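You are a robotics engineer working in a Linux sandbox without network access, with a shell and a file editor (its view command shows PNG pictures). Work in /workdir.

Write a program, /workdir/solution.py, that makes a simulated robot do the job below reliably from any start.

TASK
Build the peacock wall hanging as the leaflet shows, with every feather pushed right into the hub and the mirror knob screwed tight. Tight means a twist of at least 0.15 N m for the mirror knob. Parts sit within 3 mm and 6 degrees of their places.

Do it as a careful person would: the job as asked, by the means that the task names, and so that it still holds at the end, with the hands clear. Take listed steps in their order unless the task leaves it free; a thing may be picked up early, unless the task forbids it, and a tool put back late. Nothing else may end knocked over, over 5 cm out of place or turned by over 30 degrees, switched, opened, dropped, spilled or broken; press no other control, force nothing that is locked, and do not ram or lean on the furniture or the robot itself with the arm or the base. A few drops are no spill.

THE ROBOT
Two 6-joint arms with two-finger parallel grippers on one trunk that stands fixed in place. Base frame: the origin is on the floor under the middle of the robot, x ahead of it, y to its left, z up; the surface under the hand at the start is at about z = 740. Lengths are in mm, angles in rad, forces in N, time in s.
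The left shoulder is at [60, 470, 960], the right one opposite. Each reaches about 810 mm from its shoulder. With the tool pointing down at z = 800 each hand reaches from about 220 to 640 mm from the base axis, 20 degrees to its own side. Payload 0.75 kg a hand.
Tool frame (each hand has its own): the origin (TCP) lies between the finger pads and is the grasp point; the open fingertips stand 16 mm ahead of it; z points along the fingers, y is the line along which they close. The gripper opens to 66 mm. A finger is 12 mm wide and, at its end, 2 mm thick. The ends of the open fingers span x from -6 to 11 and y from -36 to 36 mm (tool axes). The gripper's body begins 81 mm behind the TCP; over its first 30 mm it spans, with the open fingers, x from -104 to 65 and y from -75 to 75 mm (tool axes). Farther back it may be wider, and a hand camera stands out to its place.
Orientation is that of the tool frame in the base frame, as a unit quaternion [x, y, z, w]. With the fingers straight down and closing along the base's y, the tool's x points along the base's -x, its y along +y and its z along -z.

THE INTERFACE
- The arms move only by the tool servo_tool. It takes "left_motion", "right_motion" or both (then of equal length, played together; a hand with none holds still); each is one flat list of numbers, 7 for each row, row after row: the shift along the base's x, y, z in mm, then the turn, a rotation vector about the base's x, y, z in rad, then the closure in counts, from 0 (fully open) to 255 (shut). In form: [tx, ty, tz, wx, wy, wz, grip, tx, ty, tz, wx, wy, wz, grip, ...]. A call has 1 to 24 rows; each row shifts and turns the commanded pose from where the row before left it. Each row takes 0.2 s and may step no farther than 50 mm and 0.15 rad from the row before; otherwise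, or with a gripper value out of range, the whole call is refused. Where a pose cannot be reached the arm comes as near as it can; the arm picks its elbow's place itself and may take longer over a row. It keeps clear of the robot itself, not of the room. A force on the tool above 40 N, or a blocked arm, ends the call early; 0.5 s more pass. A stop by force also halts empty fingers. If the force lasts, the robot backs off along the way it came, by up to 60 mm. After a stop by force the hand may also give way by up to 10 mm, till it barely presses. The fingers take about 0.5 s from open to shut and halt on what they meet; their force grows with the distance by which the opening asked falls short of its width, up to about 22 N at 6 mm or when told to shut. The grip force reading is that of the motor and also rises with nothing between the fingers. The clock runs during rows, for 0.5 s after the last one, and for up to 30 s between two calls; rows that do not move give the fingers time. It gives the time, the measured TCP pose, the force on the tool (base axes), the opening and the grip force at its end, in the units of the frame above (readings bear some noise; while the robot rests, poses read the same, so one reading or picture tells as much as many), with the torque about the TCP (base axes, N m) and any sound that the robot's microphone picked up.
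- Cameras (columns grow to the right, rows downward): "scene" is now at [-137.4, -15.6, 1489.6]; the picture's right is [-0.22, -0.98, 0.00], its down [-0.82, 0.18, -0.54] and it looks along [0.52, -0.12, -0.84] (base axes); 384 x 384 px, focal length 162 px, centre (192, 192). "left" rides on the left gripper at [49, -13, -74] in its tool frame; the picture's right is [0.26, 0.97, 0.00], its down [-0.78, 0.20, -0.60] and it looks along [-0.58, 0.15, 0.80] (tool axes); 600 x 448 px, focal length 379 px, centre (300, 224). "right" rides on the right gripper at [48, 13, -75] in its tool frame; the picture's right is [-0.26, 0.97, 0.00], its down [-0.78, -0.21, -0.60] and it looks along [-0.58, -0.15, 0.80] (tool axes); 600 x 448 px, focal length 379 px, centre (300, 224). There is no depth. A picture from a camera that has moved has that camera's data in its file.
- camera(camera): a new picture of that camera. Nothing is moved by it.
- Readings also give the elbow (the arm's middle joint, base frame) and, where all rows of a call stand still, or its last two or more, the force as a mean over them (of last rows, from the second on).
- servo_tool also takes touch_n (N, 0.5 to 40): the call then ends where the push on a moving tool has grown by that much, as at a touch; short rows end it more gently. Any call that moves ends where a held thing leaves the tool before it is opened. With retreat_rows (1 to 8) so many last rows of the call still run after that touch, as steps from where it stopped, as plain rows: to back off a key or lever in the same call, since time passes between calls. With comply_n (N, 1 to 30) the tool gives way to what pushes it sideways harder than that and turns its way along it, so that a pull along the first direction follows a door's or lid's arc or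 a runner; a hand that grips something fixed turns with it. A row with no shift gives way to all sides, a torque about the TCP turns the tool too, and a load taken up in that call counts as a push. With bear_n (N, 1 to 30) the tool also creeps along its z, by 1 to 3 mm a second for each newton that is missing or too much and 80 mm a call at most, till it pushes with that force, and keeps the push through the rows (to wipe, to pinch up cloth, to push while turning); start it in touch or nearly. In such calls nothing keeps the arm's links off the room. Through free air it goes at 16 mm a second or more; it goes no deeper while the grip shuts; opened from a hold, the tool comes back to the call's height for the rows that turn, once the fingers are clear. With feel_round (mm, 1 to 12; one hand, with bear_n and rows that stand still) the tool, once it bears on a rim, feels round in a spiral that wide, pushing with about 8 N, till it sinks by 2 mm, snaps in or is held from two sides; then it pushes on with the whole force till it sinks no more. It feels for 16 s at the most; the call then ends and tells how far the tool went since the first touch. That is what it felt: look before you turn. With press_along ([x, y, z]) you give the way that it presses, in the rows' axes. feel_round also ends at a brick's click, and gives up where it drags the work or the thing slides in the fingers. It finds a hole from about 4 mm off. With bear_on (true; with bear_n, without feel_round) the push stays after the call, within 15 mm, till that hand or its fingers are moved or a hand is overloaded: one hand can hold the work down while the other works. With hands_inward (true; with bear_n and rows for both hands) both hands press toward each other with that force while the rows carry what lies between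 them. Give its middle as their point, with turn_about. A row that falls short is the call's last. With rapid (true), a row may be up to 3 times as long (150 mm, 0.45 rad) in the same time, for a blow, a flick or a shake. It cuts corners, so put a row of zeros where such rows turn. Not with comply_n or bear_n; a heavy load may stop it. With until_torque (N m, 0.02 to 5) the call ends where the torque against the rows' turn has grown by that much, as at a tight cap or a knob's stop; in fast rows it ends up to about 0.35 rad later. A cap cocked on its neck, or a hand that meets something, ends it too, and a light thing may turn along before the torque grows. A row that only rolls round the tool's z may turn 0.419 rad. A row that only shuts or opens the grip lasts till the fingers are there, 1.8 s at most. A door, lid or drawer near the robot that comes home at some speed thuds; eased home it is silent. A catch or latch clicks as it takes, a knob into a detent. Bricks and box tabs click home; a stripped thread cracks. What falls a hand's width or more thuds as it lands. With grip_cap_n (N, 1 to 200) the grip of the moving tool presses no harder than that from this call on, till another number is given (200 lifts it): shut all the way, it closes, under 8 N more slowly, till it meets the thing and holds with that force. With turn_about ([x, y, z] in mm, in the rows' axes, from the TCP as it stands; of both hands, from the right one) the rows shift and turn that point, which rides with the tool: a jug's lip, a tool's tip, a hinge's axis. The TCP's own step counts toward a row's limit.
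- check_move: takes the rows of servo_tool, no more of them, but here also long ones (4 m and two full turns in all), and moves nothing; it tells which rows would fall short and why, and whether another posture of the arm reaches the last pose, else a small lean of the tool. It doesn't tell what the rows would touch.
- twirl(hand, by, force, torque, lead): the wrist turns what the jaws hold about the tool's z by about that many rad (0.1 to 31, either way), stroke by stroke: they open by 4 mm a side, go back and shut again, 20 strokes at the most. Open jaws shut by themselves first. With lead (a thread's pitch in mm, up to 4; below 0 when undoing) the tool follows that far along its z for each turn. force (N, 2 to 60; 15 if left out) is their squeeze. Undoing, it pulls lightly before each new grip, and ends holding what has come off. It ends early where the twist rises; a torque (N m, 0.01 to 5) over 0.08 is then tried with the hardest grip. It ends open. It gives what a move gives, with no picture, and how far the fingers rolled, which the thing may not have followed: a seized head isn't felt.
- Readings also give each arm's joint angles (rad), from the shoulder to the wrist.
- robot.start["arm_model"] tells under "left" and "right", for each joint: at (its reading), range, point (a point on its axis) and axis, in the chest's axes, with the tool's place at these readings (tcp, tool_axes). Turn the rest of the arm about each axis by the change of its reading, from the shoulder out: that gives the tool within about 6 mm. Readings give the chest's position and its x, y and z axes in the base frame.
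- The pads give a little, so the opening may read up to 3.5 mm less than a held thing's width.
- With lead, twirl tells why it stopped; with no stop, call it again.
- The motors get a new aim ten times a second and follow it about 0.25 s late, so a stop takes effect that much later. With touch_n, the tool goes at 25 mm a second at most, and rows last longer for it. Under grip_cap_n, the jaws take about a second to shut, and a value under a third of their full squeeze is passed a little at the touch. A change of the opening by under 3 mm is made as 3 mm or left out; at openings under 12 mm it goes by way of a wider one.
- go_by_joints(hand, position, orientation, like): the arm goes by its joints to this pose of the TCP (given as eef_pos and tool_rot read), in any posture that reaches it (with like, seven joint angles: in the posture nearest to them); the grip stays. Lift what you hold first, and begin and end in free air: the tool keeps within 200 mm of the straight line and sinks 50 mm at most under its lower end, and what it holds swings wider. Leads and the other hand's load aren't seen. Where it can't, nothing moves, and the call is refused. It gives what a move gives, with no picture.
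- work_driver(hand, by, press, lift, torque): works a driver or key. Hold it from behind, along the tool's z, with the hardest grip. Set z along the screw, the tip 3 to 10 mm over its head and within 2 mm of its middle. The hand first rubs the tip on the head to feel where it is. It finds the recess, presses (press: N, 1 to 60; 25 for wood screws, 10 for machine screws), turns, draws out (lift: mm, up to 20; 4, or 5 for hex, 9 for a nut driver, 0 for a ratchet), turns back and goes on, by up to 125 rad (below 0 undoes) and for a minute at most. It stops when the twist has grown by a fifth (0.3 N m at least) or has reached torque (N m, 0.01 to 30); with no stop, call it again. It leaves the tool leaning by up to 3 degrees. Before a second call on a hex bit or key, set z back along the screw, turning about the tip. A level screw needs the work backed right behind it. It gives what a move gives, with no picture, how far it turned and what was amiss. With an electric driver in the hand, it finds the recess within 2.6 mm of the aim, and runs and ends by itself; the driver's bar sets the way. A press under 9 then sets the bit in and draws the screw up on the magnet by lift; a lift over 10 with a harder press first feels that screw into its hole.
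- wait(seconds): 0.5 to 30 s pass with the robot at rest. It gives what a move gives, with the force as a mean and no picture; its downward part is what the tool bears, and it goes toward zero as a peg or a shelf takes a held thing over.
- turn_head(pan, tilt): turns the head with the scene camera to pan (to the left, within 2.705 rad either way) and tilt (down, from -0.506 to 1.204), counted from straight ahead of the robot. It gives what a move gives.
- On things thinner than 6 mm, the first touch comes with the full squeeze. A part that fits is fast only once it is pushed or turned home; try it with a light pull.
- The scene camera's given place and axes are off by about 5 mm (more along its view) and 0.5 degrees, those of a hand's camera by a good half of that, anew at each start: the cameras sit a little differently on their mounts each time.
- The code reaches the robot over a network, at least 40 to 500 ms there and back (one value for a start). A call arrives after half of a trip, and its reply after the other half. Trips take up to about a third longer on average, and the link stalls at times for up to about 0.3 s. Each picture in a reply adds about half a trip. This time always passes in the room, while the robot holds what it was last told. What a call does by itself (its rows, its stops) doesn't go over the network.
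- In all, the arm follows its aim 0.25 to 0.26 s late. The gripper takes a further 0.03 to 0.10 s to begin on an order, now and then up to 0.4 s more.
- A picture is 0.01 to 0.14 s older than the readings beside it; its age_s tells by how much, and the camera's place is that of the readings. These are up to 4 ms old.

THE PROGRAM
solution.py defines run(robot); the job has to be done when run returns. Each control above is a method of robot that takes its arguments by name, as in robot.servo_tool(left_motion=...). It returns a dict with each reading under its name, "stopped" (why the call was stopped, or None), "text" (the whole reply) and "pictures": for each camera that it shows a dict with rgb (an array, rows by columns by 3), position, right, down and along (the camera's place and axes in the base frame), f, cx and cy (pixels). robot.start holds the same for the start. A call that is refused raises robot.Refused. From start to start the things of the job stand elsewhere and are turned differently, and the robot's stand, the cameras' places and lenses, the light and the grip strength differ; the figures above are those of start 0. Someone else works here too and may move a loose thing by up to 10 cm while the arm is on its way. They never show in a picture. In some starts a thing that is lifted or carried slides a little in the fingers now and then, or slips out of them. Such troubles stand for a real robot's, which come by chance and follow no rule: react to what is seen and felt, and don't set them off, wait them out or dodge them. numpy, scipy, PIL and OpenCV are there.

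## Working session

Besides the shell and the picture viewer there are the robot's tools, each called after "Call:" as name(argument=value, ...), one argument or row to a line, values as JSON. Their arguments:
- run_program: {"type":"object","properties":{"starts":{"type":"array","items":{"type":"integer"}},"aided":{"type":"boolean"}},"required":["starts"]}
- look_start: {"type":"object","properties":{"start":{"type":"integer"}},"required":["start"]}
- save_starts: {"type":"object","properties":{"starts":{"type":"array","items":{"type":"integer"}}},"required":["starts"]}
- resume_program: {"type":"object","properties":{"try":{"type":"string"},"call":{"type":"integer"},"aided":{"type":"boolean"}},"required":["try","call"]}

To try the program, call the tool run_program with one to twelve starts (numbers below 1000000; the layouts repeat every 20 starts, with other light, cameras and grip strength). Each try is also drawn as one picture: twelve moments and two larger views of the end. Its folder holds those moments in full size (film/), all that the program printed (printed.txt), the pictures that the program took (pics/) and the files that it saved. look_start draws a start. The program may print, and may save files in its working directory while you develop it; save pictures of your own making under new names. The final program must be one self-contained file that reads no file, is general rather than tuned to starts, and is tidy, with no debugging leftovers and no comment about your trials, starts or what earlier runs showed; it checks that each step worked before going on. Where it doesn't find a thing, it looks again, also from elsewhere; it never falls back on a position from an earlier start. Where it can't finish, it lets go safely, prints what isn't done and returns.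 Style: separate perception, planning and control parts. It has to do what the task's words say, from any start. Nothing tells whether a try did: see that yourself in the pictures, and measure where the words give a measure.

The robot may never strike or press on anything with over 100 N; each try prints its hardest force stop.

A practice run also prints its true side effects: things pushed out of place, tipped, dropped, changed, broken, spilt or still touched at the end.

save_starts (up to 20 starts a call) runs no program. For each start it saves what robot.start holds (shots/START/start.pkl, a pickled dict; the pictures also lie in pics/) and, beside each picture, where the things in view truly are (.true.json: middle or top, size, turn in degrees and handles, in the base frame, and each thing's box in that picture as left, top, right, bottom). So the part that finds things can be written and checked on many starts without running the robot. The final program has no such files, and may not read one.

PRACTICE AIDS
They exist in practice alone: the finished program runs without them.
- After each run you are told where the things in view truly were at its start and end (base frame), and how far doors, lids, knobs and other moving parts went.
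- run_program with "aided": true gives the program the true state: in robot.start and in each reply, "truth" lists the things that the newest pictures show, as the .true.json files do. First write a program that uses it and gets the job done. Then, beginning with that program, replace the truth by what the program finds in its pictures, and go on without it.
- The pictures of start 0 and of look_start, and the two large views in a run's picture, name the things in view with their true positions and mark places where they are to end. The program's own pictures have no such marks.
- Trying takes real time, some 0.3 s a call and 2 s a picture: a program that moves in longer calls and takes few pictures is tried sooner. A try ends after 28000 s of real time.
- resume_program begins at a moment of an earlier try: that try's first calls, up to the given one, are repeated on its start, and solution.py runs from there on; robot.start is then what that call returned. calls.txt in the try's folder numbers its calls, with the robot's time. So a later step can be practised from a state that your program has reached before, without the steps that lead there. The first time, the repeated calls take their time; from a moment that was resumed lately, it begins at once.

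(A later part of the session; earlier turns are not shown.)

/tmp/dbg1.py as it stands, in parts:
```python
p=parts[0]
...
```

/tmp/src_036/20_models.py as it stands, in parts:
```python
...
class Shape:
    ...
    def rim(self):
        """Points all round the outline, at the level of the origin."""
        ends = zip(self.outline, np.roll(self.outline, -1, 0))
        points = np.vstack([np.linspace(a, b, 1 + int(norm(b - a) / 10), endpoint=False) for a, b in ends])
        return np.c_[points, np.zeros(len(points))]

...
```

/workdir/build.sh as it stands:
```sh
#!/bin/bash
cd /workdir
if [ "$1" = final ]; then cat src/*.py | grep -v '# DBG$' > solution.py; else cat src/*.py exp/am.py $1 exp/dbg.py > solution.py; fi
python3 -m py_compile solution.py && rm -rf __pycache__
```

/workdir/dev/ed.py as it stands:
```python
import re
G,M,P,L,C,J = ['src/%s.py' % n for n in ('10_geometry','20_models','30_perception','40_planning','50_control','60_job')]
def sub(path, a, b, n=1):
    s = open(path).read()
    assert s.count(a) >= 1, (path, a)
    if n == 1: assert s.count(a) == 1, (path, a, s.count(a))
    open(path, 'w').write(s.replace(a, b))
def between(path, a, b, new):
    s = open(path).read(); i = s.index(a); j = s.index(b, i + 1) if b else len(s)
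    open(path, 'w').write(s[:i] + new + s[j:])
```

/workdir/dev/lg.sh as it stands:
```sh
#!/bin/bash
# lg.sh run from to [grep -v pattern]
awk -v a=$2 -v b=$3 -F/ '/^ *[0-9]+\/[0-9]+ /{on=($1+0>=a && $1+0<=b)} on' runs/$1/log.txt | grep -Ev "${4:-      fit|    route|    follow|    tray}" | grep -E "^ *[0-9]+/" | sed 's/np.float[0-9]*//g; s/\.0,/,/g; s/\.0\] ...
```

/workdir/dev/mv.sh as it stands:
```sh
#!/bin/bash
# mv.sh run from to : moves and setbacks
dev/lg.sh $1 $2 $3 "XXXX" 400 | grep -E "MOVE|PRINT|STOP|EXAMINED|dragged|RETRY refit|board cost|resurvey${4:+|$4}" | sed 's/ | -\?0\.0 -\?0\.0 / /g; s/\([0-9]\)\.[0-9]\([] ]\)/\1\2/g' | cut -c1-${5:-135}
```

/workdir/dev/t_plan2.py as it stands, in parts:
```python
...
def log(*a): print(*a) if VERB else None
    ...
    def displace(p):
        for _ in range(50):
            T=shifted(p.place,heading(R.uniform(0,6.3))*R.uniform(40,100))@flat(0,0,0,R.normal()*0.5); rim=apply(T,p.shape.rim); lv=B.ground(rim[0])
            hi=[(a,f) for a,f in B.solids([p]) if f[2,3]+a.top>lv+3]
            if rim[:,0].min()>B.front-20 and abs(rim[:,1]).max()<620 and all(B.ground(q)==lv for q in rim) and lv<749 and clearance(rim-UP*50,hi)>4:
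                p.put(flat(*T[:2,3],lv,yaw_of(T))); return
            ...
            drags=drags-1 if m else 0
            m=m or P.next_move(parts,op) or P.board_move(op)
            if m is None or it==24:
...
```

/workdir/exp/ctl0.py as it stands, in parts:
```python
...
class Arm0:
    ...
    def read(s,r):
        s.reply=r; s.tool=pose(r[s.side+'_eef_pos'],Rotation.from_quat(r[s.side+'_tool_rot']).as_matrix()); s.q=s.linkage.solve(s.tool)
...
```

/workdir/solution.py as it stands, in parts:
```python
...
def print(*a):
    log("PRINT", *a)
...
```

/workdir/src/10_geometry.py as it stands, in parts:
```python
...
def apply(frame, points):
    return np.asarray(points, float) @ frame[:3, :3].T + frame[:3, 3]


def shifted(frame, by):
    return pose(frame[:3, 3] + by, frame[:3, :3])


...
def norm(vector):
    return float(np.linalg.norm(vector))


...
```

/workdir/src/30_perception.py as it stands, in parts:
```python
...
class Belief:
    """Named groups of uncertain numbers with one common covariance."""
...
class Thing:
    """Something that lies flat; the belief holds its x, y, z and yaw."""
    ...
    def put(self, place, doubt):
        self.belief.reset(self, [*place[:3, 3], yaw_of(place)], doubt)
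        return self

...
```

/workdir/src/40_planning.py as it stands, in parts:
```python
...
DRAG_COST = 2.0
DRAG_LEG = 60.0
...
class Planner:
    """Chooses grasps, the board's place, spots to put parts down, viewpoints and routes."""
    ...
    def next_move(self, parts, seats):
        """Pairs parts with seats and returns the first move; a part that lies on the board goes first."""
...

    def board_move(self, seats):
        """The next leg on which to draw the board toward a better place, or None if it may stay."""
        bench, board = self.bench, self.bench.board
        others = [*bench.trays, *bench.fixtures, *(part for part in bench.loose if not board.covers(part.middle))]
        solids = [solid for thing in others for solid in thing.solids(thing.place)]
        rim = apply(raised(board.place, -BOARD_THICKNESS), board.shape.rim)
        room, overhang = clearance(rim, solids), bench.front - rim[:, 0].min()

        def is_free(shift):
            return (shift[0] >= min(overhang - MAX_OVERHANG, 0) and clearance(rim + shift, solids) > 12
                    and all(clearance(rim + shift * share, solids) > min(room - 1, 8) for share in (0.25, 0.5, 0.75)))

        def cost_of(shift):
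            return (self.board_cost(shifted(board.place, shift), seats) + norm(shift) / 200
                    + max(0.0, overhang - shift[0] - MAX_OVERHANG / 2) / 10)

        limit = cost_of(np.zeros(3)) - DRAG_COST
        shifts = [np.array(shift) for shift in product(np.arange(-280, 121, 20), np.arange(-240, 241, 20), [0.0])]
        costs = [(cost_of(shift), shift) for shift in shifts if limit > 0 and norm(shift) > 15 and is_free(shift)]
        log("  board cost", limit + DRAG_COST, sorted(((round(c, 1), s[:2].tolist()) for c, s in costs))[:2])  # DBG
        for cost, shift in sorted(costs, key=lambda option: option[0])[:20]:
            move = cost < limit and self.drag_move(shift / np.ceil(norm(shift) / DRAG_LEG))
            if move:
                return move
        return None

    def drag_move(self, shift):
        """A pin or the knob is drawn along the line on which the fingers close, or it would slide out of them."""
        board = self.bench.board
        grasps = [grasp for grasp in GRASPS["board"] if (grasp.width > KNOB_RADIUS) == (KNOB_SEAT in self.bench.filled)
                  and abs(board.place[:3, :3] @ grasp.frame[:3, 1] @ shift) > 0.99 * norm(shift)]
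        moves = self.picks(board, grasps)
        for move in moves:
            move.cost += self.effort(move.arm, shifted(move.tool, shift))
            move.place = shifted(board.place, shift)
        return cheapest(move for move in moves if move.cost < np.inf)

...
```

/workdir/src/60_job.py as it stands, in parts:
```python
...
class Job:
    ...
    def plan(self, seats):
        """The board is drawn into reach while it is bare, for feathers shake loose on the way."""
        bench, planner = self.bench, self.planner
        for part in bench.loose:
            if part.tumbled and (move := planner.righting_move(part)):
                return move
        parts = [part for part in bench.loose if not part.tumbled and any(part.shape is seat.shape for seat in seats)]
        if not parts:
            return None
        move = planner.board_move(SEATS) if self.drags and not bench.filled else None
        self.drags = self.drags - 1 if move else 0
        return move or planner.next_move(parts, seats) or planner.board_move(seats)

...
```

```bash
cd /workdir && sed -n '/^class Thing/,/^class Tumbled/p' src/30_perception.py && python3 - <<'E'
exec(open('dev/ed.py').read())
sub(L,'''    def board_move(self, seats):
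        """The next leg on which to draw the board toward a better place, or None if it may stay."""
''','''    def supposing(self, shift):
        """A planner for the bench as it would be with the board shifted."""
        bench, board = copy(self.bench), self.bench.board
        bench.board = Thing(Belief(), board.shape).put(shifted(board.place, shift), (1, 1, 1, 0.01))
        return Planner(bench, self.arms)

    def board_move(self, seats, parts=()):
        """The next leg on which to draw the board toward a better place, or None if it may stay.

        With parts, only a place will do at which there is a move for one of them.
        """
''')
between(L,'''        limit = cost_of(np.zeros(3)) - DRAG_COST''','''    def drag_move(self, shift):''','''        limit, tried = np.inf if parts else cost_of(np.zeros(3)) - DRAG_COST, []
        shifts = [np.array(shift) for shift in product(np.arange(-280, 121, 20), np.arange(-240, 241, 20), [0.0])]
        costs = [(cost_of(shift), shift) for shift in shifts if limit > 0 and norm(shift) > 15 and is_free(shift)]
        log("  board cost", limit + DRAG_COST, sorted(((round(c, 1), s[:2].tolist()) for c, s in costs))[:2])  # DBG
        for cost, shift in sorted(costs, key=lambda option: option[0]):
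            if cost < limit and all(norm(shift - other) > 25 for other in tried):
                tried.append(shift)
                move = self.drag_move(shift / np.ceil(norm(shift) / DRAG_LEG))
                if move and (not parts or self.supposing(shift).next_move(parts, seats)):
                    return move
        return None

''')
sub(J,"planner.next_move(parts, seats) or planner.board_move(seats)","planner.next_move(parts, seats) or planner.board_move(seats, parts)")
sub('dev/t_plan2.py',"m=m or P.next_move(parts,op) or P.board_move(op)","m=m or P.next_move(parts,op) or P.board_move(op,parts)")
sub('dev/t_plan2.py',"if rim[:,0].min()>B.front-20 and","if rim[:,0].min()>B.front-20 and rim[:,0].min()<max(720,apply(p.place,p.shape.rim)[:,0].min()) and")
E
(python3 dev/t_plan2.py "[6,26,46,7,47,52,66]" > /tmp/a.txt 2>&1 & python3 dev/t_plan2.py "[39,59,56,18,19,36,79]" > /tmp/b.txt 2>&1; wait); cat /tmp/a.txt /tmp/b.txt | cut -c1-250
```

```text
class Thing:
    """Something that lies flat; the belief holds its x, y, z and yaw."""
    tumbled = False

    def __init__(self, belief, shape):
        self.belief, self.shape = belief, shape

    def put(self, place, doubt):
        self.belief.reset(self, [*place[:3, 3], yaw_of(place)], doubt)
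        return self

    def turn_to(self, yaw):
        self.belief.mean[self.belief.slots[self][3]] = yaw

    def stirred(self, shift=3.0, turn=0.04):
        self.belief.loosen(self, (shift, shift, 0.05, turn))

    @property
    def place(self):
        return flat(*self.belief[self])

    @property
    def middle(self):
        return apply(self.place, self.shape.middle)

    def solids(self, place):
        return [(prism, place @ at) for prism, at in self.shape.solids]

    def covers(self, point):
        return self.shape.solids[0][0].distance(apply(inverse(self.place), point)) < 0


class Tumbled:
6 Dl[-40,-27] Dl[-40,-30] Dl[-40,-20] r0 r0 r1 Rr l1 | l0 l0 l0 l3 Rl l3 | r4 Dl[30,20] Dl[20,0] Rr l0 | Dl[0,-40] Rr l0 | r2 | K F3+22 l3 | F7+22 Dl[-20,30] l3 | oh34 70s
26 Dl[-40,-27] Dl[-30,-30] Dl[-40,-20] Dl[0,-20] r0 r0 r1 Rr l2 | l0 l1 l1 l3 Rl l3 | r3 Dl[40,40] Rr l0 | Dl[0,-40] Rr l0 | r2 | K F2+3 l5 | F5+8 r0 | oh33 62s
46 Dl[-40,-27] Dl[-40,-30] Dl[-10,40] Dl[0,20] Dl[-10,-40] Dl[-20,-40] r0 r0 Rr l0 Dl[20,40] Dl[10,50] Rr l3 | l0 l0 l0 l1 Rl l1 | Rr l0 Rr l0 | Rr l0 | Rr l0 | K F3+3 l0 | F1+22 l1 | oh34 31s
7 Dl[-50,-30] Dr[-40,20] Dr[-20,-40] r0 r0 r0 r1 | l0 Rl r0 Rl r0 Rl r0 Dr[7,47] Dl[0,50] Rl l3 | Rr l0 Rr l1 | r2 | r2 | K F8+22 l4 | F1+8 l1 | oh32 41s
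47 Dl[-50,-30] Dr[-30,-20] Dr[-40,-20] r0 r0 r0 r2 | l1 Rl r0 Rl r0 Rl r0 Dr[7,53] Dl[0,50] Rl l3 | r2 Dl[10,-40] Rr r1 | r1 | r0 | K F6+22 r0 | F1+8 r1 | oh52 44s
52 Dr[-40,13] Dr[-40,10] Dr[-40,20] Dl[-20,-20] r0 r0 r0 r3 | l3 l3 l3 Dr[30,-40] Rl r0 Rl r0 | r0 r0 | r0 | r0 | K F2+3 r1 | F0+8 l0 | oh55 28s
66 Dl[-40,0] Dl[-40,0] r2 r2 Rr l0 Rr l3 | l0 l0 l0 l0 Rl l1 | Rr l0 Rr l0 | Rr l0 | Rr l0 | K F1+3 l1 | F2+3 l1 | oh64 14s
39 Dr[-40,7] Dr[-40,10] Dr[-40,0] r0 r1 r2 Rr l0 | l0 l0 l1 l3 Dr[20,-30] Dr[20,-40] Rl r3 | r0 Nr r0 | r0 | r0 | K F6+8 r0 | F8+3 r0 | oh39 33s
59 Dr[-40,7] Dr[-30,-40] Dr[-40,40] r1 r1 r3 r4 | l0 l0 l0 Dr[20,40] l1 Dr[0,-60] Dr[10,-30] Rl r3 | r0 Nr r0 | r0 | r0 | K F0+8 r1 | F1+3 r5 | oh35 26s
56 Dl[-47,-27] Dl[-50,-30] Dl[-30,-10] Dl[-20,-20] Dl[0,20] r0 r0 r0 Dl[20,-40] r0 | l0 l0 Rl r0 Dl[0,47] Rl r0 Rl l7 | r2 Dl[0,-40] Rr r1 | r1 | r0 | K F1+8 l1 | F3+3 l4 | oh35 48s
18 Dl[-40,7] Dl[-50,10] Dl[-40,40] r0 r0 Rr l0 Rr l0 | l0 l0 l0 l1 Rl r0 | r0 r0 | r0 | r0 | K F8+8 l0 | F2+22 l1 | oh65 11s
19 Dr[-40,7] Dr[-30,-40] Dr[-20,30] Dr[-20,-20] r0 r0 r1 r2 | l0 l0 l0 Dr[13,40] Dr[-20,-20] Dr[0,20] l3 Rl r3 | r0 r0 | r0 | r0 | K F3+3 l1 | F7+22 l0 | oh58 36s
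36 Dl[-47,-27] Dl[-33,-27] Dl[-30,-20] Dl[-40,-40] Dl[0,20] r0 r0 r0 Rr l1 | l0 l3 l3 l3 Rl r0 | r2 Dl[40,-20] Rr l0 | r1 | r1 | K F1+3 r1 | F4+3 l0 | oh32 42s
79 Dr[-40,7] Dr[-40,-20] Dr[-40,40] r0 r2 r3 r4 | l0 l0 l0 l0 Dr[20,-40] Dr[20,-40] Rl r3 | r1 Nr r0 | r0 | r0 | K F3+3 r1 | F3+3 r0 | oh31 31s
```

```bash
cd /workdir && dev/mv.sh 040_start49 330 470 '' 150 | grep -v "in hand" | head -90
```

```text
 401/124 PRINT Setback: the left wing does not go in
 413/126 MOVE right left wing [416 -106 740 179] w42 lean(-16 -11) cost 2 seat 10 
 441/135 MOVE right right wing [451 -253 744 83] w40 lean(0 0) cost 4 [248 -59 740 -30] 
 458/139 MOVE left right wing [248 -56 740 -30] w40 lean(-0 -0) cost 0 seat 9 
```

```bash
cd /workdir && grep MOVE runs/040_start49/log.txt | cut -c1-170 | tail -8; dev/lg.sh 040_start49 318 441 'fit|route|follow|tray|in hand|carry|check|observe' 150 | awk '!/feel/ || ++n%4==0' | head -70
```

```text
 308/105 MOVE right left wing [389.5 -268.7 744.4 | 0.0 0.0 90.4] w40 lean(-12 -16) cost 1.8 seat 10 
 413/126 MOVE right left wing [416.9 -106.3 740.0 | 0.0 0.0 179.9] w42 lean(-16 -11) cost 2.3 seat 10 
 441/135 MOVE right right wing [451.0 -253.1 744.7 | 0.0 0.0 83.6] w40 lean(0 0) cost 4.1 [248.3 -59.5 740.0 | 0.0 0.0 -30.0] 
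 458/139 MOVE left right wing [248.8 -56.3 740.0 | 0.0 0.0 -30.1] w40 lean(-0 -0) cost 0.0 seat 9 
 488/150 MOVE right body [444.1 -368.5 744.9 | 0.0 0.0 -89.2] w16 lean(-0 -10) cost 1.4 seat 11 
 523/163 MOVE right knob [356.4 -366.0 745.5 | 0.0 0.0 167.7] w27 lean(0 -20) cost 1.8 seat 12 
 550/172 MOVE left short feather [336.9 66.3 751.2 | -0.0 -0.0 -157.1] w24 lean(0 -0) cost 1.0 seat 0 
 566/177 MOVE left long feather [329.6 78.7 750.2 | -0.0 -0.0 -176.6] w30 lean(0 -0) cost 0.0 seat 4 
 321/109 sight [-0.1 0.2 41.1 | -0.1 0.5 -0.3] board moved [-0.7 -0.2 0.0 | 0.0 0.0 0]
 323/110 sight [1.2 1.5 14.0 | 0.8 -0.7 0.2] board moved [-0.4 0.0 0.0 | 0.0 0.0 -0.1]
 325/111 sight [-0.1 -1.1 9.5 | 0.1 -0.4 -0.4] board moved [0.0 0.2 -0.0 | 0.0 0.0 0]
 329/111 feel 2.3 [-0.7 -1.1 9.3 | -0.4 0.1 -0.4]
 333/111 feel 3.7 [-0.3 -1.3 9.8 | -0.1 0.1 -0.1]
 337/112 sight [1.4 0.6 10.0 | -0.1 0.1 -1.2] board moved [-0.9 -1.3 0.0 | 0.0 0.0 1.3]
 337/112 RETRY enter left wing
 339/113 sight [1.8 0.5 12.9 | 0.7 -0.7 -0.1] board moved [-0.0 -0.1 0.0 | 0.0 0.0 0.1]
 341/114 sight [-0.1 -0.9 9.6 | 0.2 -0.3 0.5] board moved [-0.1 -0.2 -0.0 | 0.0 0.0 -0.6]
 342/114 feel 1.3 [-0.2 -1.1 9.2 | -0.6 0.1 0.1]
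 346/114 feel 2.7 [0.4 -0.4 9.3 | -0.8 0.0 0.1]
 350/114 feel 4.1 [0.7 0.3 9.3 | -0.6 -0.0 0.1]
 353/115 sight [2.5 0.4 10.1 | -1.2 0.1 0] board moved [0.3 -0.5 -0.0 | 0.0 0.0 0.4]
 353/115 RETRY enter left wing
 355/116 sight [1.3 -0.5 15.0 | -0.5 -0.1 -0.3] board moved [-0.1 0.2 -0.0 | 0.0 0.0 0]
 357/117 sight [-0.3 -1.6 9.5 | -0.3 -0.4 0] board moved [0.2 -0.2 -0.0 | 0.0 0.0 0]
 359/117 feel 1.6 [-0.9 -1.4 9.0 | -0.3 0.4 -0.3]
 363/117 feel 3.0 [-0.1 -1.6 8.7 | -0.0 0.3 -0.3]
 367/117 feel 4.4 [-0.5 -2.3 8.9 | -0.2 0.3 -0.5]
 369/118 sight [1.9 0.7 9.4 | -1.2 0.6 -1.1] board moved [-1.2 -1.1 0.1 | 0.0 0.0 1.2]
 369/118 RETRY enter left wing
 371/119 sight [1.9 -0.4 13.5 | 1.0 -0.3 -0.1] board moved [0.4 -0.5 0.0 | 0.0 0.0 -0]
 373/120 sight [1.1 -0.6 9.5 | -0.8 0.6 0.7] board moved [0.5 -0.2 -0.0 | 0.0 0.0 -0.3]
 376/120 feel 2.0 [0.3 -1.1 8.5 | -0.6 -0.1 -0]
 380/120 feel 3.4 [0.3 -0.8 9.1 | -0.6 0.1 0.3]
 384/120 feel 4.8 [0.8 -0.5 9.6 | -0.4 -0.0 0.4]
 385/121 sight [1.2 0.2 10.5 | 0.2 0.0 0.5] board moved [0.6 0.6 -0.0 | 0.0 0.0 0]
 385/121 RETRY enter left wing
 387/122 sight [-1.6 -1.7 16.7 | 0.2 0.0 -0.1] board moved [0.3 -0.2 -0.0 | 0.0 0.0 -0]
 389/123 sight [-2.1 -0.3 10.8 | -0.2 0.2 -0.1] board moved [-0.3 0.4 -0.0 | 0.0 0.0 0.2]
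 393/123 feel 2.3 [-0.8 -1.9 10.1 | -0.4 0.3 -0.4]
 397/123 feel 3.7 [-0.4 -3.5 9.7 | -0.4 0.6 -0.7]
 401/124 sight [1.8 -0.0 10.5 | -0.2 -0.1 -0.5] board moved [-0.8 0.0 -0.0 | 0.0 0.0 0.5]
 401/124 RETRY enter left wing
 401/124 PRINT Setback: the left wing does not go in
 410/126 release [416.9 -106.3 741.9 | -0.3 0.2 179.9] [1.3 0.7 1.4 | -0.1 -0.2 -0.1]
 413/126 MOVE right left wing [416.9 -106.3 740.0 | 0.0 0.0 179.9] w42 lean(-16 -11) cost 2.3 seat 10 
 420/128 down [0.2 -1.2 0.4 | -0.0 0.2 -0.5] 54
 421/128 grip 41.3 42
 426/130 sight [4.3 -1.0 40.7 | 0.3 -0.2 0.1] board moved [0.1 0.0 0.0 | 0.0 0.0 0.1]
 428/131 sight [0.4 0.5 13.4 | 1.1 -0.5 0.1] board moved [-0.6 0.0 0.0 | 0.0 0.0 0.2]
 430/132 sight [-0.3 0.2 8.5 | 0.5 -0.1 -0.3] board moved [0.5 -0.1 -0.0 | 0.0 0.0 0.1]
 431/132 feel 1.3 [-0.6 -0.1 9.2 | -0.1 -0.0 -0.1]
 434/133 sight [0.1 0.1 5.2 | 0.4 -0.9 0.1] board moved [0.5 0.2 -0.0 | 0.0 0.0 -0.7]
 436/134 sight [0.2 -0.0 0.8 | -0.3 -0.0 -0.1] board moved [-0.2 0.5 -0.0 | 0.0 0.0 0.3]
 441/135 review 10 left wing [0.2 0.1 1.6 | 0.4 -0.2 -0.2] error 1.4
 441/135 MOVE right right wing [451.0 -253.1 744.7 | 0.0 0.0 83.6] w40 lean(0 0) cost 4.1 [248.3 -59.5 740.0 | 0.0 0.0 -30] 
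```

```bash
cd /workdir && dev/lg.sh 040_start53 470 520 'fit|route|tray|carry|check|observe|review' 170 | head -40; echo; dev/lg.sh 040_start59 360 410 'fit|route|tray|carry|check|observe|review' 170 | head -40
```

```text
 471/139 MOVE right longF [233.2 60.2 740.0 | 0.0 0.0 -0] w30 lean(20 -0) cost 4.8 seat 8 
 476/141 follow longF 123 146
 478/141 down [-0.2 -1.0 2.1 | -0.2 0.4 0.1] 48
 479/141 grip 28.5 30.4
 481/142 in hand 122 131 [0.3 -0.4 -0.5 | 0.2 0.2 1] 28.5
 485/143 in hand 123 131 [-0.0 -0.0 0.0 | 0.2 -0.1 0] 28.5
 485/143 follow board 23 23
 485/143 sight [31.7 -1.6 31.9 | 0.3 0.7 -0.1] board moved [0.0 0.0 0.0 | 0.0 0.0 0]
 487/144 in hand 125 131 [-0.0 -0.0 0.0 | 0.0 0.1 0] 28.5
 487/144 RETRY alias 0 1
 487/144 follow board 1 15
 487/144 sight [31.7 0.8 11.6 | 0.3 -2.3 -0.1] board moved [0.0 0.0 0.0 | 0.0 0.0 0]
 489/145 in hand 122 134 [-0.5 -0.2 1.9 | -0.1 1.3 0.2] 28.5
 489/145 follow board 13 17
 489/145 sight [18.8 -2.9 2.2 | 0.4 -4.3 -0.8] board moved [0.0 0.0 0.0 | 0.0 0.0 0]
 490/145 feel 1.3 [15.7 -3.1 2.6 | 0.1 -2.6 -0.4]
 491/145 feel 1.6 [15.5 -1.8 3.6 | -0.2 -2.5 -0.9]
 492/145 feel 2.0 [15.6 -2.6 2.1 | 0.3 -2.6 -0.3]
 493/146 in hand 121 129 [0.1 -0.9 0.1 | -0.2 0.1 0.5] 28.5
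 493/146 follow board 13 18
 493/146 sight [15.7 -1.7 2.1 | 0.3 -2.7 -0.9] board moved [0.0 0.0 0.0 | 0.0 0.0 0]
 496/147 in hand 124 125 [0.1 -1.7 0.4 | -0.4 0.2 1] 28.5
 496/147 follow board 9 65
 497/148 in hand 122 125 [-0.0 0.1 0.1 | -0.0 0.1 -0.1] 28.5
 497/148 RETRY alias 8 12
 497/148 follow board 9 52
 497/148 PRINT Setback: the board does not show
 502/149 follow board 155 192
 502/149 MOVE right longF [400.1 -26.1 750.7 | 0.0 0.0 0.9] w30 lean(20 -0) cost 3.1 seat 8 
 506/151 follow longF 126 146
 508/151 down [0.0 -1.6 0.5 | 0.0 0.4 -0.1] 48
 509/151 grip 28.8 30.4
 512/152 in hand 124 131 [0.2 0.5 -0.8 | 0.4 -0.4 0.8] 28.5
 515/153 in hand 124 131 [-0.0 -0.1 0.0 | 0.3 -0.0 0.1] 28.5
 515/153 follow board 21 21
 515/153 sight [30.0 -0.3 29.0 | 0.4 0.7 -0] board moved [0.0 0.0 0.0 | 0.0 0.0 0]
 517/154 in hand 124 131 [-0.0 -0.1 0.1 | 0.2 0.1 0.1] 28.5
 517/154 RETRY alias 0 1
 517/154 follow board 1 13
 517/154 sight [31.5 -0.4 9.0 | 0.0 -2.3 -0.1] board moved [0.0 0.0 0.0 | 0.0 0.0 0]

 360/112 release [292.2 -233.5 743.1 | -0.1 -0.1 89.8] [-0.3 -0.5 2.5 | -0.1 -0.1 -0.2]
 363/112 MOVE right longF [292.2 -233.5 740.0 | 0.0 0.0 89.8] w30 lean(20 -0) cost 3.1 seat 4 
 368/114 follow longF 109 168
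 370/114 down [-1.3 -1.1 -1.1 | -0.3 0.3 -0.1] 48
 371/114 grip 28.4 30.4
 373/115 in hand 119 154 [-0.0 -0.0 -0.2 | 0.7 0.2 -0.7] 28.4
 378/116 in hand 125 145 [0.0 6.3 1.4 | 1.4 0.8 -3.8] 28.4
 378/116 follow board 20 20
 378/116 sight [33.4 -7.3 27.3 | 0.0 -0.9 3.6] board moved [0.0 0.0 0.0 | 0.0 0.0 0]
 380/117 in hand 119 145 [-0.0 -0.0 0.0 | 0.1 0.0 0] 28.4
 380/117 RETRY alias 0 1
 380/117 follow board 1 8
 380/117 sight [29.1 -2.2 4.2 | -0.4 -2.0 0.1] board moved [0.0 0.0 0.0 | 0.0 0.0 0]
 382/118 in hand 107 142 [-0.0 0.1 0.2 | -0.1 0.1 -0.1] 28.4
 382/118 follow board 18 20
 382/118 sight [16.6 -1.8 3.0 | 0.4 -3.2 -0.4] board moved [0.0 0.0 0.0 | 0.0 0.0 0]
 385/119 in hand 105 145 [0.7 0.5 -2.2 | 0.0 -1.5 -0.3] 28.4
 385/119 RETRY alias 5 7
 385/119 follow board 7 64
 386/120 in hand 105 145 [0.0 0.0 -0.1 | 0.1 -0.1 0] 28.4
 386/120 follow board 7 57
 386/120 PRINT Setback: the board does not show
 391/121 follow board 137 162
 393/122 follow board 175 221
 393/122 MOVE right longF [418.3 -56.4 752.1 | 0.0 0.0 4.1] w30 lean(10 -0) cost 1.3 seat 4 
 397/124 follow longF 121 169
 399/124 down [0.4 1.1 1.3 | 0.2 -0.2 -0.1] 48
 400/124 grip 28.4 30.4
 403/125 in hand 110 155 [-0.5 0.8 0.2 | 0.4 0.1 -1.2] 28.4
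 406/126 in hand 126 155 [-0.0 -0.0 0.1 | -0.1 0.0 0] 28.4
 406/126 follow board 59 70
 406/126 sight [33.0 -0.9 30.3 | 0.1 -0.1 0.3] board moved [-0.1 0.3 -0.1 | 0.0 0.0 -0.2]
 408/127 in hand 125 155 [0.0 0.0 0.0 | -0.1 0.0 -0] 28.4
 408/127 follow board 30 34
 408/127 sight [33.2 0.5 10.0 | 0.3 -2.8 0.2] board moved [0.0 0.2 -0.0 | 0.0 0.0 -0.1]
 410/128 in hand 114 151 [-0.1 0.1 0.8 | -0.2 0.5 -0] 28.4
 410/128 follow board 57 65
 410/128 sight [12.6 0.1 0.4 | -0.1 -3.4 -0.1] board moved [-0.5 0.0 -0.0 | 0.0 0.0 0.1]
```

```bash
cd /workdir && grep "MOVE\|RETRY refit\|PRINT\|holding" runs/040_start56/log.txt | sed 's/ feather/F/g; s/\[[^]]*\]//; s/  */ /g' | cut -c1-90 | tail -36; grep -B1 "RETRY refit" runs/040_start56/log.txt | grep review | cut -c1-100
```

```text
 185/059 RETRY refit shortF
 185/059 RETRY refit shortF
 185/059 MOVE left shortF w24 lean(0 -0) cost 0.0 seat 1 
 201/064 MOVE right shortF w24 lean(0 -0) cost 0.0 seat 2 
 221/070 MOVE left longF w30 lean(0 -0) cost 0.0 seat 4 
 245/078 MOVE left longF w30 lean(0 -0) cost 0.0 seat 5 
 271/087 MOVE left longF w30 lean(20 -0) cost 3.8 seat 6 
 302/097 MOVE left longF w30 lean(-20 -0) cost 7.8 [292.2 -233.0 740.0 | 0.0 0.0 90.0] 
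 320/101 MOVE right longF w30 lean(0 -0) cost 0.0 seat 7 
 346/109 MOVE left board w6 lean(0 -0) cost 0.0 [382.1 88.2 750.7 | 0.0 0.0 165.0] 
 360/112 MOVE left longF w30 lean(20 -0) cost 3.1 seat 8 
 389/122 RETRY refit longF
 393/124 MOVE left longF w30 lean(0 -0) cost 0.0 seat 4 
 415/132 MOVE right left wing w40 lean(-12 -16) cost 2.3 seat 10 
 508/151 PRINT Setback: the left wing does not go in
 518/153 MOVE right left wing w42 lean(-16 -11) cost 2.1 seat 10 
 541/161 MOVE left board w6 lean(0 -0) cost 0.0 [380.5 40.8 750.7 | 0.0 0.0 172.5] 
 556/164 MOVE right right wing w40 lean(-6 8) cost 5.0 [311.0 -180.5 740.0 | 0.0 0.0 150.0
 575/168 MOVE right right wing w40 lean(6 -8) cost 0.6 seat 9 
 605/178 RETRY refit shortF
 605/178 RETRY refit shortF
 605/178 RETRY refit longF
 605/178 RETRY refit longF
 607/179 MOVE right shortF w24 lean(0 -0) cost 0.6 seat 2 
 610/180 MOVE right shortF w24 lean(-10 -0) cost 0.7 seat 2 
 626/185 MOVE left shortF w24 lean(10 -0) cost 1.4 seat 3 
 644/190 MOVE right longF w30 lean(0 -0) cost 0.0 seat 6 
 662/195 MOVE right longF w30 lean(0 -0) cost 0.0 seat 7 
 683/202 MOVE right body w40 lean(-0 -10) cost 0.6 seat 11 
 717/214 MOVE right knob w27 lean(-0 -10) cost 0.5 seat 12 
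 742/222 RETRY refit shortF
 742/222 RETRY refit longF
 744/223 MOVE left shortF w24 lean(10 -0) cost 1.0 seat 3 
 760/228 MOVE right longF w30 lean(0 -0) cost 0.0 seat 7 
 791/237 holding [0.5 -0.9 0.5 | -0.3 -0.3 -0.0] [-8.7, -8.5, 23.0]
1014/247 PRINT The peacock is built, and its knob is tight.
 185/059   review 1 short feather [1.6 -0.0 -0.0 | 0.0 0.0 1.0] error 2.2
 185/059   review 2 short feather [2.6 -0.3 0.0 | 0.0 0.0 0.5] error 3.1
 389/122   review 4 long feather [1.7 -0.5 -0.0 | 0.0 -0.0 2.2] error 2.6
 605/178   review 2 short feather [2.2 0.2 0.0 | -0.0 -0.0 -0.2] error 2.7
 605/178   review 3 short feather [1.9 -0.3 0.0 | -0.0 -0.0 0.8] error 2.4
 605/178   review 6 long feather [1.5 0.2 -0.0 | 0.0 0.0 -1.0] error 2.1
 605/178   review 7 long feather [2.1 0.3 -0.0 | 0.0 0.0 -1.1] error 2.7
 742/222   review 3 short feather [7.3 -0.5 0.0 | -0.0 0.0 1.5] error 7.8
 742/222   review 7 long feather [3.3 -0.4 0.0 | 0.0 0.0 0.3] error 3.8
```

```bash
cd /workdir && ./build.sh final && python3 - <<'E'
import ast,re
s=open('solution.py').read(); t=ast.parse(s)
print(len(s.split('\n')),'lines'); 
for i,l in enumerate(s.split('\n'),1):
    if len(l)>120: print('long',i,len(l),l[:60])
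    if l!=l.rstrip(): print('trail',i)
names=set()
for n in ast.walk(t):
    if isinstance(n,(ast.FunctionDef,ast.ClassDef)): names.add(n.name)
    if isinstance(n,ast.Name) and isinstance(n.ctx,ast.Store): names.add(n.id)
    if isinstance(n,ast.Attribute) and isinstance(n.ctx,ast.Store): names.add(n.attr)
    if isinstance(n,ast.alias): names.add((n.asname or n.name).split('.')[0])
    if isinstance(n,ast.arg): names.add(n.arg)
used={n.id for n in ast.walk(t) if isinstance(n,ast.Name) and isinstance(n.ctx,ast.Load)}|{n.attr for n in ast.walk(t) if isinstance(n,ast.Attribute) and isinstance(n.ctx,ast.Load)}
print('unused',sorted(names-used))
import builtins
print('undefined',sorted({n.id for n in ast.walk(t) if isinstance(n,ast.Name) and isinstance(n.ctx,ast.Load)}-names-set(dir(builtins))))
# unused locals
for f in ast.walk(t):
    if isinstance(f,ast.FunctionDef):
        st={n.id for n in ast.walk(f) if isinstance(n,ast.Name) and isinstance(n.ctx,ast.Store)}|{a.arg for a in f.args.args}
        ld={n.id for n in ast.walk(f) if isinstance(n,ast.Name) and isinstance(n.ctx,ast.Load)}
        u=st-ld-{'_','self'}
        if u: print('local',f.name,u)
print([l for l in s.split('\n') if '#' in l and '====' not in l])
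E
cp /dev/null /tmp/x; cat src/10_geometry.py
```

```text
2732 lines
long 810 130             cv2.circle(best, (int(column), int(row)), int(ma
unused ['_', '__getitem__', '__init__', '_place', 'run']
undefined ['refusal', 'setback']
local pinch_sites {'width'}
local solids {'_place'}
local sight {'seat'}
['# Geometry', '# Models of the things', '# Perception', '# Planning', '# Control', '# The job']
"""Builds the peacock wall hanging: nine feathers, two wings, the body and the mirror knob.

Parts of this file: geometry, models of the things, perception, planning, control, the job.
Lengths are in mm, angles in rad, forces in N. A pose is a 4 x 4 matrix.
"""
from collections import Counter
from copy import copy
from functools import cache, cached_property
from itertools import islice, product

import cv2
import numpy as np
from scipy import fft
from scipy.optimize import linear_sum_assignment
from scipy.spatial.transform import Rotation

# ======================================================================================
# Geometry
# ======================================================================================

UP = np.array([0.0, 0.0, 1.0])
DEG = np.pi / 180


def rot(vector):
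    return cv2.Rodrigues(np.asarray(vector, float))[0]


def rot_x(angle):
    c, s = np.cos(angle), np.sin(angle)
    return np.array([[1, 0, 0], [0, c, -s], [0, s, c]])


def rot_y(angle):
    c, s = np.cos(angle), np.sin(angle)
    return np.array([[c, 0, s], [0, 1, 0], [-s, 0, c]])


def rot_z(angle):
    c, s = np.cos(angle), np.sin(angle)
    return np.array([[c, -s, 0], [s, c, 0], [0, 0, 1]])


def rotvec(matrix):
    return Rotation.from_matrix(matrix[:3, :3]).as_rotvec()


def pose(position=(0, 0, 0), rotation=np.eye(3)):
    result = np.eye(4)
    result[:3, :3] = rotation
    result[:3, 3] = position
    return result


def flat(x, y, z=0.0, yaw=0.0):
    return pose((x, y, z), rot_z(yaw))


def downward(position, yaw):
    """A tool that points down, its camera looking toward yaw."""
    return pose(position, rot_z(yaw) * (-1, 1, -1))


def inverse(frame):
    return pose(-frame[:3, 3] @ frame[:3, :3], frame[:3, :3].T)


def apply(frame, points):
    return np.asarray(points, float) @ frame[:3, :3].T + frame[:3, 3]


def shifted(frame, by):
    return pose(frame[:3, 3] + by, frame[:3, :3])


def raised(frame, by):
    return shifted(frame, UP * by)


def step_between(a, b):
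    """The shift and the turn, in the outer frame's axes, that take pose a to pose b."""
    return np.r_[b[:3, 3] - a[:3, 3], rotvec(b[:3, :3] @ a[:3, :3].T)]


def stepped(frame, step):
    return pose(frame[:3, 3] + step[:3], rot(step[3:]) @ frame[:3, :3])


def yaw_of(frame):
    return np.arctan2(frame[1, 0] - frame[0, 1], frame[0, 0] + frame[1, 1])


def wrap(angle):
    return (angle + np.pi) % (2 * np.pi) - np.pi


def heading(angle):
    return np.array([np.cos(angle), np.sin(angle), 0.0])


def norm(vector):
    return float(np.linalg.norm(vector))


def unit(vector):
    return vector / np.linalg.norm(vector, axis=-1, keepdims=True)


def swing(a, b):
    """The least rotation that takes direction a to direction b."""
    axis = np.cross(a, b)
    return rot(axis / (norm(axis) + 1e-12) * np.arctan2(norm(axis), a @ b))


def turning_about(point, rotation):
    return pose(point - rotation @ point, rotation)


def nearest_rotation(matrix):
    u, _, vt = np.linalg.svd(matrix)
    return u @ vt


def derivative(function, at):
    value = function(at)
    return np.stack([(function(at + step) - value) / 1e-5 for step in 1e-5 * np.eye(len(at))], 1)


def joints_of(seven):
    """The six real joints out of the seven that the readings list."""
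    return np.asarray(seven, float)[[0, 1, 3, 4, 5, 6]]


class Linkage:
    """Kinematics of one arm: waist, shoulder, elbow and a spherical wrist."""

    def __init__(self, start, side):
        model = start["arm_model"][side]
        points, at = joints_of(model["point"]), joints_of(model["at"])
        self.sense = np.sign(model["axis"][0][2])
        self.limits = joints_of(model["range"])
        self.shoulder = np.asarray(start["chest position"]) + points[1]
        self.upper = (points[2] - points[1]) @ rot_z(self.sense * at[0]) @ rot_y(at[1]) * [1, 0, 1]
        self.forearm = norm(points[4] - points[2])
        self.hand = norm(model["tcp"] - points[4])

    def polar(self, point):
        """The bearing and the level distance of a point from the shoulder."""
        x, y = (point - self.shoulder)[:2]
        return np.arctan2(y, x), np.hypot(x, y)

    def slack(self, q):
        """The least angle between a joint and one of its limits."""
        return min((q - self.limits[:, 0]).min(), (self.limits[:, 1] - q).min())

    def chain(self, q):
        """The tool's pose, and the places and axes of the joints."""
        waist = rot_z(self.sense * q[0])
        elbow = self.shoulder + waist @ rot_y(q[1]) @ self.upper
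        forearm = waist @ rot_y(q[1] + q[2])
        wrist = elbow + forearm[:, 2] * self.forearm
        rolled = forearm @ rot_z(self.sense * q[3])
        tool = rolled @ rot_y(q[4]) @ rot_z(self.sense * q[5])
        places = np.array([self.shoulder, self.shoulder, elbow, wrist, wrist, wrist])
        axes = np.array([UP * self.sense, waist[:, 1], waist[:, 1], forearm[:, 2] * self.sense,
                         rolled[:, 1], tool[:, 2] * self.sense])
        return pose(wrist + tool[:, 2] * self.hand, tool), places, axes

    def forward(self, q):
        return self.chain(q)[0]

    def jacobian(self, q):
        tool, places, axes = self.chain(q)
        return np.vstack([np.cross(axes, tool[:3, 3] - places).T, axes.T])

    def solve(self, tool):
        """The elbow-up joint angles for a tool pose, or None if it is too far."""
        x, y, z = tool[:3, 3] - tool[:3, 2] * self.hand - self.shoulder
        a, b, crank = norm(self.upper), self.forearm, np.arctan2(self.upper[0], self.upper[2])
        cosine = (x * x + y * y + z * z - a * a - b * b) / (2 * a * b)
        if abs(cosine) > 1:
            return None
        bend, bearing = np.arccos(cosine), np.arctan2(y, x)
        lift = np.arctan2(np.hypot(x, y), z) - np.arctan2(b * np.sin(bend), a + b * cosine)
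        m = (rot_z(bearing) @ rot_y(lift + bend)).T @ tool[:3, :3]
        return np.array([self.sense * bearing, lift - crank, bend + crank,
                         self.sense * np.arctan2(m[1, 2], m[0, 2]), np.arccos(np.clip(m[2, 2], -1, 1)),
                         self.sense * np.arctan2(m[2, 1], -m[2, 0])])
```

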